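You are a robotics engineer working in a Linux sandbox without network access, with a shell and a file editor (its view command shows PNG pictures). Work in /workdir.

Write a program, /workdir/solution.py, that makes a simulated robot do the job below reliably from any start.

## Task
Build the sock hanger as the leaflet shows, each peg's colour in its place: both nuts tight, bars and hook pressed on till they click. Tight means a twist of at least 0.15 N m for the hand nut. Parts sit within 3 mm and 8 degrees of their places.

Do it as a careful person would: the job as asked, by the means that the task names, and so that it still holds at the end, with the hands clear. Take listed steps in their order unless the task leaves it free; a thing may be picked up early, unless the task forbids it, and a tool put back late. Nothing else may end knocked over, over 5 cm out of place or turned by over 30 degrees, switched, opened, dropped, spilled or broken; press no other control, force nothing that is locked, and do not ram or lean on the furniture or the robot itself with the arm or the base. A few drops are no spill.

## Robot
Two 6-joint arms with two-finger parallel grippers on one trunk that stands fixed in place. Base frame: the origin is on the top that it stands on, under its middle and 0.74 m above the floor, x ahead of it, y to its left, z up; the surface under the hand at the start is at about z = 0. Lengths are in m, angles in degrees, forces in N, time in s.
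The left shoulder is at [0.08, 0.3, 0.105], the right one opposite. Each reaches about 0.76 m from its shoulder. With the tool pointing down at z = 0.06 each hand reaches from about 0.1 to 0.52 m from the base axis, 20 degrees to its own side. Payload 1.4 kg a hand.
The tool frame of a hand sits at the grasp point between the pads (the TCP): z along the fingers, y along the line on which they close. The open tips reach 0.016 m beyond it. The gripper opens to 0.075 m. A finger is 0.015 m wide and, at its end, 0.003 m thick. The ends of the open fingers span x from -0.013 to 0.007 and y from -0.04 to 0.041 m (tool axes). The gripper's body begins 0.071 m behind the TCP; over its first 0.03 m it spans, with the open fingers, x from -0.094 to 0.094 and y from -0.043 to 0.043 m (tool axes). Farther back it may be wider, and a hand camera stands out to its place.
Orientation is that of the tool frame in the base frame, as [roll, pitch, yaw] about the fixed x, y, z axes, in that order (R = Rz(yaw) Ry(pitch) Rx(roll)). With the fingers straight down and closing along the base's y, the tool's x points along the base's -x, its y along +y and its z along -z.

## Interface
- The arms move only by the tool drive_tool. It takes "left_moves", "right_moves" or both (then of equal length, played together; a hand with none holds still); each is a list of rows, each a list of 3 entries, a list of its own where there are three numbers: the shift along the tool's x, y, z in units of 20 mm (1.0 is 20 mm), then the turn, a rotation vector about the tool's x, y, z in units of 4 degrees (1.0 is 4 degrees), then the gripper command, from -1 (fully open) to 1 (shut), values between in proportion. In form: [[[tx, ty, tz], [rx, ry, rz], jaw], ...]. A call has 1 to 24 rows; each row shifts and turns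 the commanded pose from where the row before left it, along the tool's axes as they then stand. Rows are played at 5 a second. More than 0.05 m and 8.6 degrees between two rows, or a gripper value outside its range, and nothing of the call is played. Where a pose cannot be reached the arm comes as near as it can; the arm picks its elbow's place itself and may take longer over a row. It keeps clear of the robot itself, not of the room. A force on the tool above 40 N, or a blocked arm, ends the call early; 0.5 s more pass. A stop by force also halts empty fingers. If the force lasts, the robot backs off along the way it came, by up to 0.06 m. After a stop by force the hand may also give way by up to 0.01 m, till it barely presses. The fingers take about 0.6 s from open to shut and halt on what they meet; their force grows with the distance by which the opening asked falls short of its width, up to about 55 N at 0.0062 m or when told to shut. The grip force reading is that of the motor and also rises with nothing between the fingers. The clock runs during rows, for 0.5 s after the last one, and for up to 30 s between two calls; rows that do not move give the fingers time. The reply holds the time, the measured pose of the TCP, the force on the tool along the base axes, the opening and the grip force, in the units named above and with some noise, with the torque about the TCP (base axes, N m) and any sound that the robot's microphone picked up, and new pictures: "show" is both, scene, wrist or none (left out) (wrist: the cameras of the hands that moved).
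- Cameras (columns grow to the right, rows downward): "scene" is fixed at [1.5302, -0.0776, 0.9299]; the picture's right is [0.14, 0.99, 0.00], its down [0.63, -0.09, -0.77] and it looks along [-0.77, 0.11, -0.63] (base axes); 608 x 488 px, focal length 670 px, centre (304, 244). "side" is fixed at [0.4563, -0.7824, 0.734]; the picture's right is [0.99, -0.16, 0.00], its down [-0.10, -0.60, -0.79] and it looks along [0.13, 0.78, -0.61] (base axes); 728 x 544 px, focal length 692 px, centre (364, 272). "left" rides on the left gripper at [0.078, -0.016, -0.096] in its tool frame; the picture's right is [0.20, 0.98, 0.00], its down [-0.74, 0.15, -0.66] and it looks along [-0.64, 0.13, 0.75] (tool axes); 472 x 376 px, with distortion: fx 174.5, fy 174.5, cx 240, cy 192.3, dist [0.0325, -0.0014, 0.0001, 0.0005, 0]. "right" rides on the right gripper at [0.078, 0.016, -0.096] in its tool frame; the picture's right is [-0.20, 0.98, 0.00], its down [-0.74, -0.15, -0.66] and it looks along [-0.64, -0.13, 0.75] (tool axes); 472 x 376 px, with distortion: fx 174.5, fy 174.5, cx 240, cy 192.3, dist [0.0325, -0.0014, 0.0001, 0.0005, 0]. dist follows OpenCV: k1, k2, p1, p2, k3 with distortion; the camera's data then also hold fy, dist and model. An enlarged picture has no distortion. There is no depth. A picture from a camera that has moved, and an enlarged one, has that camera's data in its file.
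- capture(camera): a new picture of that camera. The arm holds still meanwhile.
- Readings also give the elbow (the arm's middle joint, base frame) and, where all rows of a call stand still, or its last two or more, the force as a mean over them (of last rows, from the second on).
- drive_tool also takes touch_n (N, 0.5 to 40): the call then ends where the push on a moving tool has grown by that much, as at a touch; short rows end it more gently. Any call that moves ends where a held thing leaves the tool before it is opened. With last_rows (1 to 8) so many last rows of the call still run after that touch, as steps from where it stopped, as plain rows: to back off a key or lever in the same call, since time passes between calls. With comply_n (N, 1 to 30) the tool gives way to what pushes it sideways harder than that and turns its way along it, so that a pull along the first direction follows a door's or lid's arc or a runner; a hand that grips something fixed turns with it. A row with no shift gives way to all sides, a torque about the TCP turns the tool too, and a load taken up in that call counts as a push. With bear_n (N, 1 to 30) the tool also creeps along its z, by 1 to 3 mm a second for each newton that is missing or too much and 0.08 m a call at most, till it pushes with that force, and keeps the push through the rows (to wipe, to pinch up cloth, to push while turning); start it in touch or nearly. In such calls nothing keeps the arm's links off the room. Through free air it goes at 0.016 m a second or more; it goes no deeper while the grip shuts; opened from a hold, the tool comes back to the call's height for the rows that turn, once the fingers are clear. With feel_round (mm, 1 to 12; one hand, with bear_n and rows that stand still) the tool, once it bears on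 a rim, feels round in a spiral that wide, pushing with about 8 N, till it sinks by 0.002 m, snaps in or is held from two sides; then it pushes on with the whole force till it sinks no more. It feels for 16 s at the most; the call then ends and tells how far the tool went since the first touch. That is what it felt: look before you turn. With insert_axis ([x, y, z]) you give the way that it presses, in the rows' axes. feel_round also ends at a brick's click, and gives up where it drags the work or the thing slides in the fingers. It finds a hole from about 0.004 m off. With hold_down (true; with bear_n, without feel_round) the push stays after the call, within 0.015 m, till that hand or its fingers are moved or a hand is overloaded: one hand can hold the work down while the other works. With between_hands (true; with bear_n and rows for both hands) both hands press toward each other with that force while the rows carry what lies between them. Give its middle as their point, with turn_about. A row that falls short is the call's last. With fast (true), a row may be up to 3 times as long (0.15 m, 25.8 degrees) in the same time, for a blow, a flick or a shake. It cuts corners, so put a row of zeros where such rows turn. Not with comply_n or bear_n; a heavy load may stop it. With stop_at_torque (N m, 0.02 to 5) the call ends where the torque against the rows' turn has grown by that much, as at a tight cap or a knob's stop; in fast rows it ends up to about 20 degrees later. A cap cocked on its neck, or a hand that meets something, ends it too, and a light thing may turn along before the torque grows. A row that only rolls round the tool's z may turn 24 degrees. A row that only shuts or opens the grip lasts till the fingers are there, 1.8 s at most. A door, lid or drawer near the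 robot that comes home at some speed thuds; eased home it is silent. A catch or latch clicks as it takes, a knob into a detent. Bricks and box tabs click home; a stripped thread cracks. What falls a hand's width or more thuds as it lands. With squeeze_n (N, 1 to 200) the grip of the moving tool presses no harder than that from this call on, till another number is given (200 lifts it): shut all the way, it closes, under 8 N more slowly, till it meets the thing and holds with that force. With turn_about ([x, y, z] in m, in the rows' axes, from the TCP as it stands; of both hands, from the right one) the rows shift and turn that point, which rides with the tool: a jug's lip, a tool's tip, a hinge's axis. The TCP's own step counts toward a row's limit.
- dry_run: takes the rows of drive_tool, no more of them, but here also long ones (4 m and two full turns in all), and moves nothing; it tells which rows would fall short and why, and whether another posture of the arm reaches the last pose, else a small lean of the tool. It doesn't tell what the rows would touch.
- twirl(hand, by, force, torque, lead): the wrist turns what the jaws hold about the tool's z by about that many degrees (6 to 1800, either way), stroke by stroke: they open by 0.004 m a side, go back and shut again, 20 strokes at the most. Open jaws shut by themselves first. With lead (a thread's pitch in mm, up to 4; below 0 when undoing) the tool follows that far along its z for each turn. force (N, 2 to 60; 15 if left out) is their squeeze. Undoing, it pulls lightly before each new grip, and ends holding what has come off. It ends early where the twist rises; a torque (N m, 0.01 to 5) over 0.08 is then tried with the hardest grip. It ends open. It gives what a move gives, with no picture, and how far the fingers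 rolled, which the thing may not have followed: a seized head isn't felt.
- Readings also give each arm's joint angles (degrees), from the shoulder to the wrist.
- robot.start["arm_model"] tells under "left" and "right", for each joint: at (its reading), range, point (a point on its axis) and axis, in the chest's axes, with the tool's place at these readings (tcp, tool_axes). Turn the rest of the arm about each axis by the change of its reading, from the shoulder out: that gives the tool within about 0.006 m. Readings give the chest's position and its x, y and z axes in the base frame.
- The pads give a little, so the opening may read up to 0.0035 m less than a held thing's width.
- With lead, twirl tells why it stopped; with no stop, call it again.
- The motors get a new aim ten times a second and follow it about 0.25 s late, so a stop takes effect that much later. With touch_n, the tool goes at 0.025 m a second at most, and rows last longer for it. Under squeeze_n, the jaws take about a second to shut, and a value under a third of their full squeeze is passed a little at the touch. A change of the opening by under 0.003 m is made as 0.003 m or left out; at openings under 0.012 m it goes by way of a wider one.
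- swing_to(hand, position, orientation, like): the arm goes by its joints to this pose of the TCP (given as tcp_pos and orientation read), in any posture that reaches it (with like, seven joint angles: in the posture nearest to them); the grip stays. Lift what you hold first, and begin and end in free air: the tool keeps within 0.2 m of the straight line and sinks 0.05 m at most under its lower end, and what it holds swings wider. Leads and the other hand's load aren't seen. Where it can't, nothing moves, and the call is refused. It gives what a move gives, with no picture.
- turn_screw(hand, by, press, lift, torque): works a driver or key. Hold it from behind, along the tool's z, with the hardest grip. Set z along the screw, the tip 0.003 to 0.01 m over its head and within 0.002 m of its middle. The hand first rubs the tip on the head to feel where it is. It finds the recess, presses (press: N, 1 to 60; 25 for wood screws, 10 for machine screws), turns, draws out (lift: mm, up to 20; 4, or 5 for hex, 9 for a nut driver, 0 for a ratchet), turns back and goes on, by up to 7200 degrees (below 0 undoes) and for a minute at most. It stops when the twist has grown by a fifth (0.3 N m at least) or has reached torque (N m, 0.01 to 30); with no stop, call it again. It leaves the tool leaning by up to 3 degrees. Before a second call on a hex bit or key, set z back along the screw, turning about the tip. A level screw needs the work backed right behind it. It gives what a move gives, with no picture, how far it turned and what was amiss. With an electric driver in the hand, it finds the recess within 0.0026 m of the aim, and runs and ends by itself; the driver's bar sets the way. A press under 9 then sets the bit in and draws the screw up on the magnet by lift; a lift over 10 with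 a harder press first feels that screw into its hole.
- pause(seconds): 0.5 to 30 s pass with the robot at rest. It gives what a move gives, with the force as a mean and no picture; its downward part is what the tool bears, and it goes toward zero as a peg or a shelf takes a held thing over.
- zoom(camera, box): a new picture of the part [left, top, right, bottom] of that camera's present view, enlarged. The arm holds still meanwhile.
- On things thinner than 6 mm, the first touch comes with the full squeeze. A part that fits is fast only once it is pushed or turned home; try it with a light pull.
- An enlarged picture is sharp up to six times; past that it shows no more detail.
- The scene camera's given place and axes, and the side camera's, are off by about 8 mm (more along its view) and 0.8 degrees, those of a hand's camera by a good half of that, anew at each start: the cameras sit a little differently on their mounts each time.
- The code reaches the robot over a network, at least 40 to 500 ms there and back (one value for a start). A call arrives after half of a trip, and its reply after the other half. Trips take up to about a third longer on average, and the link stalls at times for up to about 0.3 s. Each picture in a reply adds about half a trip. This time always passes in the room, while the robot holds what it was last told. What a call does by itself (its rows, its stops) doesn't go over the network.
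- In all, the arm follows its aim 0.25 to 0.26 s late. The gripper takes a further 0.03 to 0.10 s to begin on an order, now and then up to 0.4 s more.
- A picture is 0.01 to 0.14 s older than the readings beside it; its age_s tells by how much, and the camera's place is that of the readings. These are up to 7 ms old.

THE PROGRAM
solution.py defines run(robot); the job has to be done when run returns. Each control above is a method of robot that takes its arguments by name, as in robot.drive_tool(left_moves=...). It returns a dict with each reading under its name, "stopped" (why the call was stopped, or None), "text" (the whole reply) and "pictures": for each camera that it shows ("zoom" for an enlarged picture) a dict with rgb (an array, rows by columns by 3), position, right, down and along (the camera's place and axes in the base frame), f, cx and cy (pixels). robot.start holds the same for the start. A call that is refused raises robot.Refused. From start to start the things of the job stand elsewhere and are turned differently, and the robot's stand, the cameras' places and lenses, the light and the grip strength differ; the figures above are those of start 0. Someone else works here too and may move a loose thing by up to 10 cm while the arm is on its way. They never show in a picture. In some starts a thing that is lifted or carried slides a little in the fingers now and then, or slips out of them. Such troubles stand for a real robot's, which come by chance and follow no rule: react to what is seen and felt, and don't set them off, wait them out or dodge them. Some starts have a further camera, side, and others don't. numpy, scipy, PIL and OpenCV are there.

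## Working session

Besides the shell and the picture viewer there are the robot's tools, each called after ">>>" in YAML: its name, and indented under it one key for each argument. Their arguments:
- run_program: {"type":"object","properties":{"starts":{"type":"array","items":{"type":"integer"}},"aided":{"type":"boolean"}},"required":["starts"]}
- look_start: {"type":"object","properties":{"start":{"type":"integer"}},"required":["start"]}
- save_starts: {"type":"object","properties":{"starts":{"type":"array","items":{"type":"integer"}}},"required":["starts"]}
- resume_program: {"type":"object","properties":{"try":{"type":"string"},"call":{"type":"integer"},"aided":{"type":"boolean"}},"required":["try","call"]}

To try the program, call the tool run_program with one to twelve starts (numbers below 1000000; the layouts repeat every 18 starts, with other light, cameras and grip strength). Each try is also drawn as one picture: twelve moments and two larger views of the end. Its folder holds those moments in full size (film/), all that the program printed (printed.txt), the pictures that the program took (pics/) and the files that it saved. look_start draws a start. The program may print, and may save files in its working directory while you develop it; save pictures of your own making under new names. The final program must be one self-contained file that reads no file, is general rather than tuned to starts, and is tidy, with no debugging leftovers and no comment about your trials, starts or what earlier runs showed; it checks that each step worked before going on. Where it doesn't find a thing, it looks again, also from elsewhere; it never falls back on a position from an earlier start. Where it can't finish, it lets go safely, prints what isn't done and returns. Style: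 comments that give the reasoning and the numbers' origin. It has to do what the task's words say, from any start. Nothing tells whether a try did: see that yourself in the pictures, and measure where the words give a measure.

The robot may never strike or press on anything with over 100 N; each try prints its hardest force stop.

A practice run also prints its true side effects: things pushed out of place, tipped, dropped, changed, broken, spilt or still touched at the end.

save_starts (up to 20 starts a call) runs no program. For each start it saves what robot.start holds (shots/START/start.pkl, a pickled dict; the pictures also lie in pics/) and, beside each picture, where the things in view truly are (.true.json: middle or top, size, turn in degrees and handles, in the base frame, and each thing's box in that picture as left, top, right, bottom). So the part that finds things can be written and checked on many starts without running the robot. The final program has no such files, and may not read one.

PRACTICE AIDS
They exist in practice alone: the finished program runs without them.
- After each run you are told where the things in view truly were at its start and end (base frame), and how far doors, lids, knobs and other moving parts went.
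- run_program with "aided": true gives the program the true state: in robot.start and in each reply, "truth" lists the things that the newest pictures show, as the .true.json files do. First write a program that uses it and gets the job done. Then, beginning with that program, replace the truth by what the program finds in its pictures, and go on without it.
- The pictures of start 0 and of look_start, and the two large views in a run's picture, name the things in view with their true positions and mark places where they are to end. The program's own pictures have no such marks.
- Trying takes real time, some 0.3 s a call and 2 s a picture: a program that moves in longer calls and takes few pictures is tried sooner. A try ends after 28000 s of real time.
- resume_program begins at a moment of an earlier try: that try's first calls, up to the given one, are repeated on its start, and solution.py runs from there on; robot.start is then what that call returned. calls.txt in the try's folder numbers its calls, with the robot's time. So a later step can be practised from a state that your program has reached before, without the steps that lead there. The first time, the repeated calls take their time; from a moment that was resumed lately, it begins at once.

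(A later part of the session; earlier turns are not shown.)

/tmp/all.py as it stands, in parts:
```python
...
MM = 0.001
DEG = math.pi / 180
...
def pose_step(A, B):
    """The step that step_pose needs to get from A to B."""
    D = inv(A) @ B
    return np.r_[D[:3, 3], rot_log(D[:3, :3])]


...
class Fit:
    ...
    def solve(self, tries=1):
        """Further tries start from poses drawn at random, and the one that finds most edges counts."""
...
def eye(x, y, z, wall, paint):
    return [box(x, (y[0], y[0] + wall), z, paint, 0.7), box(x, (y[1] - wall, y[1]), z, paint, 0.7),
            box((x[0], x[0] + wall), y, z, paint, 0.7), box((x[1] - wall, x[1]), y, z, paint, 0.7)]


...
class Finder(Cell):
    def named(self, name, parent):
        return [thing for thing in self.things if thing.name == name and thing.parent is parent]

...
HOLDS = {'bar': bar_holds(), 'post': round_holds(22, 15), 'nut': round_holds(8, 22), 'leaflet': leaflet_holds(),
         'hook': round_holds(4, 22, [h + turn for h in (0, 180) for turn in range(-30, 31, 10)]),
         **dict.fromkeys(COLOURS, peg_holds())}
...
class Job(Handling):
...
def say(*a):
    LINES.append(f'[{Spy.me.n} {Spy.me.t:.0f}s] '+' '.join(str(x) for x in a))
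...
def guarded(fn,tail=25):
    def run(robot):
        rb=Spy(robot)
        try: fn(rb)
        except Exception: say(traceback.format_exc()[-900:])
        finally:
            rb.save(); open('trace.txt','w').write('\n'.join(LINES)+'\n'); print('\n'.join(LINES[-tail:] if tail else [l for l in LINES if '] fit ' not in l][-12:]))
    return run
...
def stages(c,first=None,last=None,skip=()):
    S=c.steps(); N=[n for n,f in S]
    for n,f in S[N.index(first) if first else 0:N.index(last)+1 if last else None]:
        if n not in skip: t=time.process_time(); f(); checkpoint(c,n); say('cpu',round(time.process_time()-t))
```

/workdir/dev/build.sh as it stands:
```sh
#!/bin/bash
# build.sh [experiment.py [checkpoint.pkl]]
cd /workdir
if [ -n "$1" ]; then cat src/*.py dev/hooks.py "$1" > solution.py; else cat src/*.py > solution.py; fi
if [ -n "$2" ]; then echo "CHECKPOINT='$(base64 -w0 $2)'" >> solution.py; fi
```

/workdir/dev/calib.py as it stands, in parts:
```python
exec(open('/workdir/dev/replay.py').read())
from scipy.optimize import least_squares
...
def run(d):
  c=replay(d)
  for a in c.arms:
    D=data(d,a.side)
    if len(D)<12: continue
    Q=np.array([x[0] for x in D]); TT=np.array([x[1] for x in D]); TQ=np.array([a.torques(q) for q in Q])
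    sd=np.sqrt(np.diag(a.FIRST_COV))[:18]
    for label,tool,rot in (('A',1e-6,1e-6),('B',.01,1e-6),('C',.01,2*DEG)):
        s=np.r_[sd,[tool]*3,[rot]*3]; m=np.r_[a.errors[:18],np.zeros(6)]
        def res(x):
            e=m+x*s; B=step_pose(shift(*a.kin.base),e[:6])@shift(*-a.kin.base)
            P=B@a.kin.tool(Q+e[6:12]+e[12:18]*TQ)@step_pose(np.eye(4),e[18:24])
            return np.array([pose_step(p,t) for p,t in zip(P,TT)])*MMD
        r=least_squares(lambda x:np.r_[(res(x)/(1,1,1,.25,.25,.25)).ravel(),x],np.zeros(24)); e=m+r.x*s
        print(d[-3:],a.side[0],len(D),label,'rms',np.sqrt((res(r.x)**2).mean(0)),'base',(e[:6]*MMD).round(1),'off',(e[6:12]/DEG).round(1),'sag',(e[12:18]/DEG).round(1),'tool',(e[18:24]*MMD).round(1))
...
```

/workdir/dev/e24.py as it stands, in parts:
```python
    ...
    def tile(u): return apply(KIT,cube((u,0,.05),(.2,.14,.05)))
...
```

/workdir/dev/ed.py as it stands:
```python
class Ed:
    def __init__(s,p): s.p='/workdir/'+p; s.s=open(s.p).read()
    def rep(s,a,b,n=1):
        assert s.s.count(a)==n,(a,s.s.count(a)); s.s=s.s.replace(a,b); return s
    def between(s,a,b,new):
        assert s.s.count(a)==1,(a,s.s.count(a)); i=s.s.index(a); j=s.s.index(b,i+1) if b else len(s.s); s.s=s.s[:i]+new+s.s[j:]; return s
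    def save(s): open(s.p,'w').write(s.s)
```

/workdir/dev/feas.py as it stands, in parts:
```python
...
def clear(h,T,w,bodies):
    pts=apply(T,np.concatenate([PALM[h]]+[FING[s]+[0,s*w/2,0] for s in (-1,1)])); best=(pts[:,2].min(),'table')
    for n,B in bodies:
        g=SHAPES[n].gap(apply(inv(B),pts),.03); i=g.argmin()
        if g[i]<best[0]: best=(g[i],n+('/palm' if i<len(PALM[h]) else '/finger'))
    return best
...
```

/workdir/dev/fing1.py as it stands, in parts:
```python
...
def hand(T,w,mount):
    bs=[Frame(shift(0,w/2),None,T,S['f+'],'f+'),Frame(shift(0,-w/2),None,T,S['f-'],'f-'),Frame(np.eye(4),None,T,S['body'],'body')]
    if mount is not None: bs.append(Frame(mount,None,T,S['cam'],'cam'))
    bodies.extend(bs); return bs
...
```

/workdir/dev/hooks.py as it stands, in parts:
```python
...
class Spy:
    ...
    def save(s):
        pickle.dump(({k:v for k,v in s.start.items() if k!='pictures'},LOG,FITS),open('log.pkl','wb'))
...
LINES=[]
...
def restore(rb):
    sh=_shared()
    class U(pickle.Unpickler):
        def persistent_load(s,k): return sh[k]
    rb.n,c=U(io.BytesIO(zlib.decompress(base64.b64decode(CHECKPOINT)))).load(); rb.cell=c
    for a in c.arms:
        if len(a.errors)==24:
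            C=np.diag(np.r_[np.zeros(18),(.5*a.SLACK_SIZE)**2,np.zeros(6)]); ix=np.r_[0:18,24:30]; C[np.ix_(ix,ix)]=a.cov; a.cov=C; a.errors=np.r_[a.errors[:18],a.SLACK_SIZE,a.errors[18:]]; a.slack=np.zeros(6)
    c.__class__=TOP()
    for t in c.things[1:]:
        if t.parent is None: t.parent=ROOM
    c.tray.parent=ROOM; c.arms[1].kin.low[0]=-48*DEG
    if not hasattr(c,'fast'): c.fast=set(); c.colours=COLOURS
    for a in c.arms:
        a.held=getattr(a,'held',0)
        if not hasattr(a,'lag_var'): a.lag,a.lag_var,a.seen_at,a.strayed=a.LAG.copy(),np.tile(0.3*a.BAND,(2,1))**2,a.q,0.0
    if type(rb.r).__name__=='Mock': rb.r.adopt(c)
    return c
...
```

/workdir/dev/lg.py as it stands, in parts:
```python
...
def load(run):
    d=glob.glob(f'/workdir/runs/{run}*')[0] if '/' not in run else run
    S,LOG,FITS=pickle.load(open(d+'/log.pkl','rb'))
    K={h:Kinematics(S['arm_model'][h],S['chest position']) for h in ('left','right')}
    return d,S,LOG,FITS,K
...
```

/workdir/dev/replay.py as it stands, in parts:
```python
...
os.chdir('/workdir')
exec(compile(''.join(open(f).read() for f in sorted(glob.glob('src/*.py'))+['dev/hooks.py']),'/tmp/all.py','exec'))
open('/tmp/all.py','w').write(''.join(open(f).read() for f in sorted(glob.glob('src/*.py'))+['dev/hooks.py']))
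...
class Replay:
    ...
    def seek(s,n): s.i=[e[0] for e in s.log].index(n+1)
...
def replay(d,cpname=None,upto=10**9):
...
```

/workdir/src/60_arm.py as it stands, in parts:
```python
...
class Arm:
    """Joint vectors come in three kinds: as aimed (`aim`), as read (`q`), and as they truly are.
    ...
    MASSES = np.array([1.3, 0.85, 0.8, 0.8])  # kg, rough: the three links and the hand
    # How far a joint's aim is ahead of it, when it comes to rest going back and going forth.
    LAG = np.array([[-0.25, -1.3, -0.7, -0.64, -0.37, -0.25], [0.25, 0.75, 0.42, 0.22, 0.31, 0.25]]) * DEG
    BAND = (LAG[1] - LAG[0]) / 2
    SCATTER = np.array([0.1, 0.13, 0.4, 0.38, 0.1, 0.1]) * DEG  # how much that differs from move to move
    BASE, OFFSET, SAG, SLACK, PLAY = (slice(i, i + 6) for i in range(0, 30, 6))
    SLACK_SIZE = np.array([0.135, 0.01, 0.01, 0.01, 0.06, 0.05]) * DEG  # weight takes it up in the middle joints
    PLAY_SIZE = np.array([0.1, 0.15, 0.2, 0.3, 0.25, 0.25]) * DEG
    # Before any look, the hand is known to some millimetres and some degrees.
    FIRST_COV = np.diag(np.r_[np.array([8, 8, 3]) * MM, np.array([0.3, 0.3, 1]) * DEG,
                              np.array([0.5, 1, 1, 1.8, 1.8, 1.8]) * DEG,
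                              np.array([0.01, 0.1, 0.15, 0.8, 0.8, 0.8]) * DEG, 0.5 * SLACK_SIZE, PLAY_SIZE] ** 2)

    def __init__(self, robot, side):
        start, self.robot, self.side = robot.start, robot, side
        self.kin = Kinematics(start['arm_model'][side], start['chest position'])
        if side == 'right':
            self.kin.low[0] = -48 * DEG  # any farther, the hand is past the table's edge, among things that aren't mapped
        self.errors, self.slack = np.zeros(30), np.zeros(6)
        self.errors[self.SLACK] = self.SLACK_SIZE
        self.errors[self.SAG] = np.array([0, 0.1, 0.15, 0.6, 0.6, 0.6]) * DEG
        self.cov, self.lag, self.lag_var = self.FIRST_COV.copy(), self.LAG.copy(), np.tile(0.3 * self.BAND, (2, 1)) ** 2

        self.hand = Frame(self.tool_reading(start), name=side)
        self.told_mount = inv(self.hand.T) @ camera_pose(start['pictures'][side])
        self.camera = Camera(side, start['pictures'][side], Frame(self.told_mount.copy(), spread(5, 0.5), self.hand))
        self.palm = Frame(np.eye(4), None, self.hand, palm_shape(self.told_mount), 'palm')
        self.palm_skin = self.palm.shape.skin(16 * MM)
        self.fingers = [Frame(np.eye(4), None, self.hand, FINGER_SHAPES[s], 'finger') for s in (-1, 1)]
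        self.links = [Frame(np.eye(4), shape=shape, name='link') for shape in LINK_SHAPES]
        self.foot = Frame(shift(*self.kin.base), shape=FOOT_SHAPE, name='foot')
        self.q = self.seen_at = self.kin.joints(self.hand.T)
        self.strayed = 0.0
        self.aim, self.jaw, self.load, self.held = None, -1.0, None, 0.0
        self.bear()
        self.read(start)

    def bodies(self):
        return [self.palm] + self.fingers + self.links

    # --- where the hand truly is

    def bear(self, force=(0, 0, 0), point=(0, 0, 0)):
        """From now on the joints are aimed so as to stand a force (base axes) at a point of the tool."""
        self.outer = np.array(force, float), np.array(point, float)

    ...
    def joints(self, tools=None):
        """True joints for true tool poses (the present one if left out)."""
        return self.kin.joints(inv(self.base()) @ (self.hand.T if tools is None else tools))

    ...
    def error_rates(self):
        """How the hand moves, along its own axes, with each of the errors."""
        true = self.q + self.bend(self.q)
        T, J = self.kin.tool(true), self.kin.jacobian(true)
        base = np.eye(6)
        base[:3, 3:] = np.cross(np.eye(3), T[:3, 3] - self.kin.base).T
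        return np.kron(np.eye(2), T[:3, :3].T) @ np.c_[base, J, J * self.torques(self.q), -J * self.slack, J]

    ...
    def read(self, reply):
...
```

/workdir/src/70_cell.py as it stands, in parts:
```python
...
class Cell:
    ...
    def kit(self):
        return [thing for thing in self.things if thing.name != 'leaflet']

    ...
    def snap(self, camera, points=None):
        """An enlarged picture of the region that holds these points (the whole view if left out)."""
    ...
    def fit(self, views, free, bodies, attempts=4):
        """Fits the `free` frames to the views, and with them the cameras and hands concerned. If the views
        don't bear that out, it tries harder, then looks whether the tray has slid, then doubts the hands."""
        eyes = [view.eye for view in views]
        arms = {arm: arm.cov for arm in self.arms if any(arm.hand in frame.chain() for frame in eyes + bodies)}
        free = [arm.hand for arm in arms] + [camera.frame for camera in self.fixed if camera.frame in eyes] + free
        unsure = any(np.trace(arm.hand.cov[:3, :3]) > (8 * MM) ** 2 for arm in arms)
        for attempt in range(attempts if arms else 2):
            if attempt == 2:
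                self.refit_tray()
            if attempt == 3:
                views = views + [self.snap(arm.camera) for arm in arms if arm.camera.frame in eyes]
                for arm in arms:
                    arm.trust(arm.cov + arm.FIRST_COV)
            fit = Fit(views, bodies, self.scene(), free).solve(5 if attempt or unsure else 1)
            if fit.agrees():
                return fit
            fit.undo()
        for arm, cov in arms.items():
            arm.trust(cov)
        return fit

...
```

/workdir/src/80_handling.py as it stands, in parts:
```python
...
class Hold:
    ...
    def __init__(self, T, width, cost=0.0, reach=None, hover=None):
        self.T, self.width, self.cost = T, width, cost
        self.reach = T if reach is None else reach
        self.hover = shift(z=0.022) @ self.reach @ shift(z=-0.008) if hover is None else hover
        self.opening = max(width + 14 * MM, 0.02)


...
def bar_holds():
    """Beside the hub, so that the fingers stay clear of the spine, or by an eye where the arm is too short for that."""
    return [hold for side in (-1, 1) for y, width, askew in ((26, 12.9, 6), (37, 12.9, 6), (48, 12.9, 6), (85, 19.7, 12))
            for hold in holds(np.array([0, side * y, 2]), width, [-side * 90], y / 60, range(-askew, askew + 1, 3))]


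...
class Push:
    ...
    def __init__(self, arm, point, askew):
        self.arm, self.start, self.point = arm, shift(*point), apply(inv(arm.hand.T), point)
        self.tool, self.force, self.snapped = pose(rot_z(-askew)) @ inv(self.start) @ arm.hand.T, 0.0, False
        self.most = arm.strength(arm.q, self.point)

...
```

```bash
cd /workdir; python3 - <<'E'
import sys; sys.path.insert(0,'/workdir/dev')
from ed import Ed
e=Ed('src/60_arm.py')
e.between("    # Before any look, the hand is known","    def __init__(self, robot, side):",'''    ERROR_SIZES = np.r_[np.array([14, 8, 4]) * MM, np.array([0.4, 0.5, 1]) * DEG, np.array([0.5, 0.7, 0.7, 3, 1.8, 2.8]) * DEG,
                        np.array([0.01, 0.1, 0.15, 0.8, 0.8, 0.8]) * DEG, 0.5 * SLACK_SIZE, PLAY_SIZE]

''')
e.rep("        self.cov, self.lag, self.lag_var = self.FIRST_COV.copy(), self.LAG.copy(), np.tile(0.3 * self.BAND, (2, 1)) ** 2\n",
"        self.lag, self.lag_var = self.LAG.copy(), np.tile(0.3 * self.BAND, (2, 1)) ** 2\n")
e.rep('''        self.q = self.seen_at = self.kin.joints(self.hand.T)
        self.strayed = 0.0
        self.aim, self.jaw, self.load, self.held = None, -1.0, None, 0.0
        self.bear()
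''','''        self.aim, self.jaw, self.load, self.held = None, -1.0, None, 0.0
        self.bear()

        # The hand is degrees off its reading; yet pointing down straight ahead, its tips are off by millimetres only.
        self.q = self.seen_at = self.kin.joints(self.hand.T) * (0, 1, 1, 1, 0, 0)
        cov, rates = np.diag(self.ERROR_SIZES ** 2), self.error_rates()[:3]
        self.cov = self.first_cov = cov - cov @ rates.T @ np.linalg.solve(rates @ cov @ rates.T + (7 * MM) ** 2 * np.eye(3), rates @ cov)
        self.strayed = 0.0
''')
e.save()
e=Ed('src/70_cell.py')
e.rep("arm.FIRST_COV","arm.first_cov")
e.save()
e=Ed('src/80_handling.py')
e.rep("(85, 19.7, 12))","(85, 19.7, 18))")
e.save()
e=Ed('dev/hooks.py')
e.rep("        a.held=getattr(a,'held',0)\n","        a.held=getattr(a,'held',0)\n        if not hasattr(a,'first_cov'): a.first_cov=np.diag(a.ERROR_SIZES**2)\n")
e.save()
e=Ed('dev/calib.py')
e.rep("np.sqrt(np.diag(a.FIRST_COV))[:18]","a.ERROR_SIZES[:18].copy()")
e.save()
E
export OMP_NUM_THREADS=1 OPENBLAS_NUM_THREADS=1
cat > /tmp/t6.py <<'E'
exec(open('/workdir/dev/replay.py').read())
# start 5 and others: the right arm's first look with the new prior
for s in (5,1,8,10,3):
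    c=replay(f'038_start{s}','staged'); a=c.arms[1]; R=Spy.me.r
    b=Arm(Spy.me,'right'); a.errors,a.cov,a.first_cov=b.errors,b.cov,b.first_cov
    n0=[e[0] for e in R.log if e[0]>Spy.me.n and e[1]=='zoom' and e[2]['camera']=='right'][0]
    for e in R.log:
        if Spy.me.n<e[0]<n0 and e[1]!='zoom':
            for x in c.arms: x.read(e[3])
    R.seek(n0-1); LINES.clear()
    print(s,'sd',np.sqrt(np.diag(a.hand.cov))*MMD)
    views=[c.snap(a.camera),c.snap(a.camera)]
    try: f=c.fit(views,[],c.kit(),2)
    except End as e: print(e)
    print('\n'.join(LINES))
E
python3 /tmp/t6.py | cut -c1-200
```

```text
5 sd [9.89 9.45 9.91 1.91 2.08 3.4 ]
[72 0s] fit 0 0.92/540 x5 right:25.3,5.7 cpu1.1
1 sd [ 9.91  9.52 10.    1.91  2.08  3.4 ]
[74 0s] fit 0 0.92/525 x5 right:32.7,8.7 cpu1.0
8 sd [ 9.82  9.46 10.01  1.91  2.08  3.39]
[71 0s] fit 0 0.88/638 x5 right:24.3,7.3 cpu1.1
10 sd [9.64 9.47 9.78 1.87 2.08 3.4 ]
[71 0s] fit 0 0.89/644 x5 right:39.4,4.4 cpu1.2
3 sd [9.75 9.45 9.97 1.9  2.06 3.4 ]
[73 0s] fit 0 0.92/621 x5 right:13.9,6.8 cpu1.0
```

```bash
cd /workdir; cat > dev/e29.py <<'E'
def main(rb):
    c=Job(rb); rb.cell=c
    if int(np.asarray(rb.start['pictures']['scene']['rgb']).sum())%3==0:
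        real=c.bring
        def br(parts,ends,arms=None):
            if parts[0].name=='bar' and len(c.named('bar',c.spine))==3:
                say('FORCED ASKEW')
                for h in HOLDS['bar']: h.cost+=20*(np.linalg.norm(pose_step(h.T,h.reach)[3:])<17*DEG)
            return real(parts,ends,arms)
        c.bring=br
    stages(c)
run=guarded(main,1)
E
dev/build.sh dev/e29.py; python3 -c "
import pickle,numpy as np
print([s for s in range(18) if int(np.asarray(pickle.load(open(f'shots/{s}/start.pkl','rb'))['pictures']['scene']['rgb']).sum())%3==0])"
```

```text
[2, 3, 4, 7, 8, 10, 15, 17]
```

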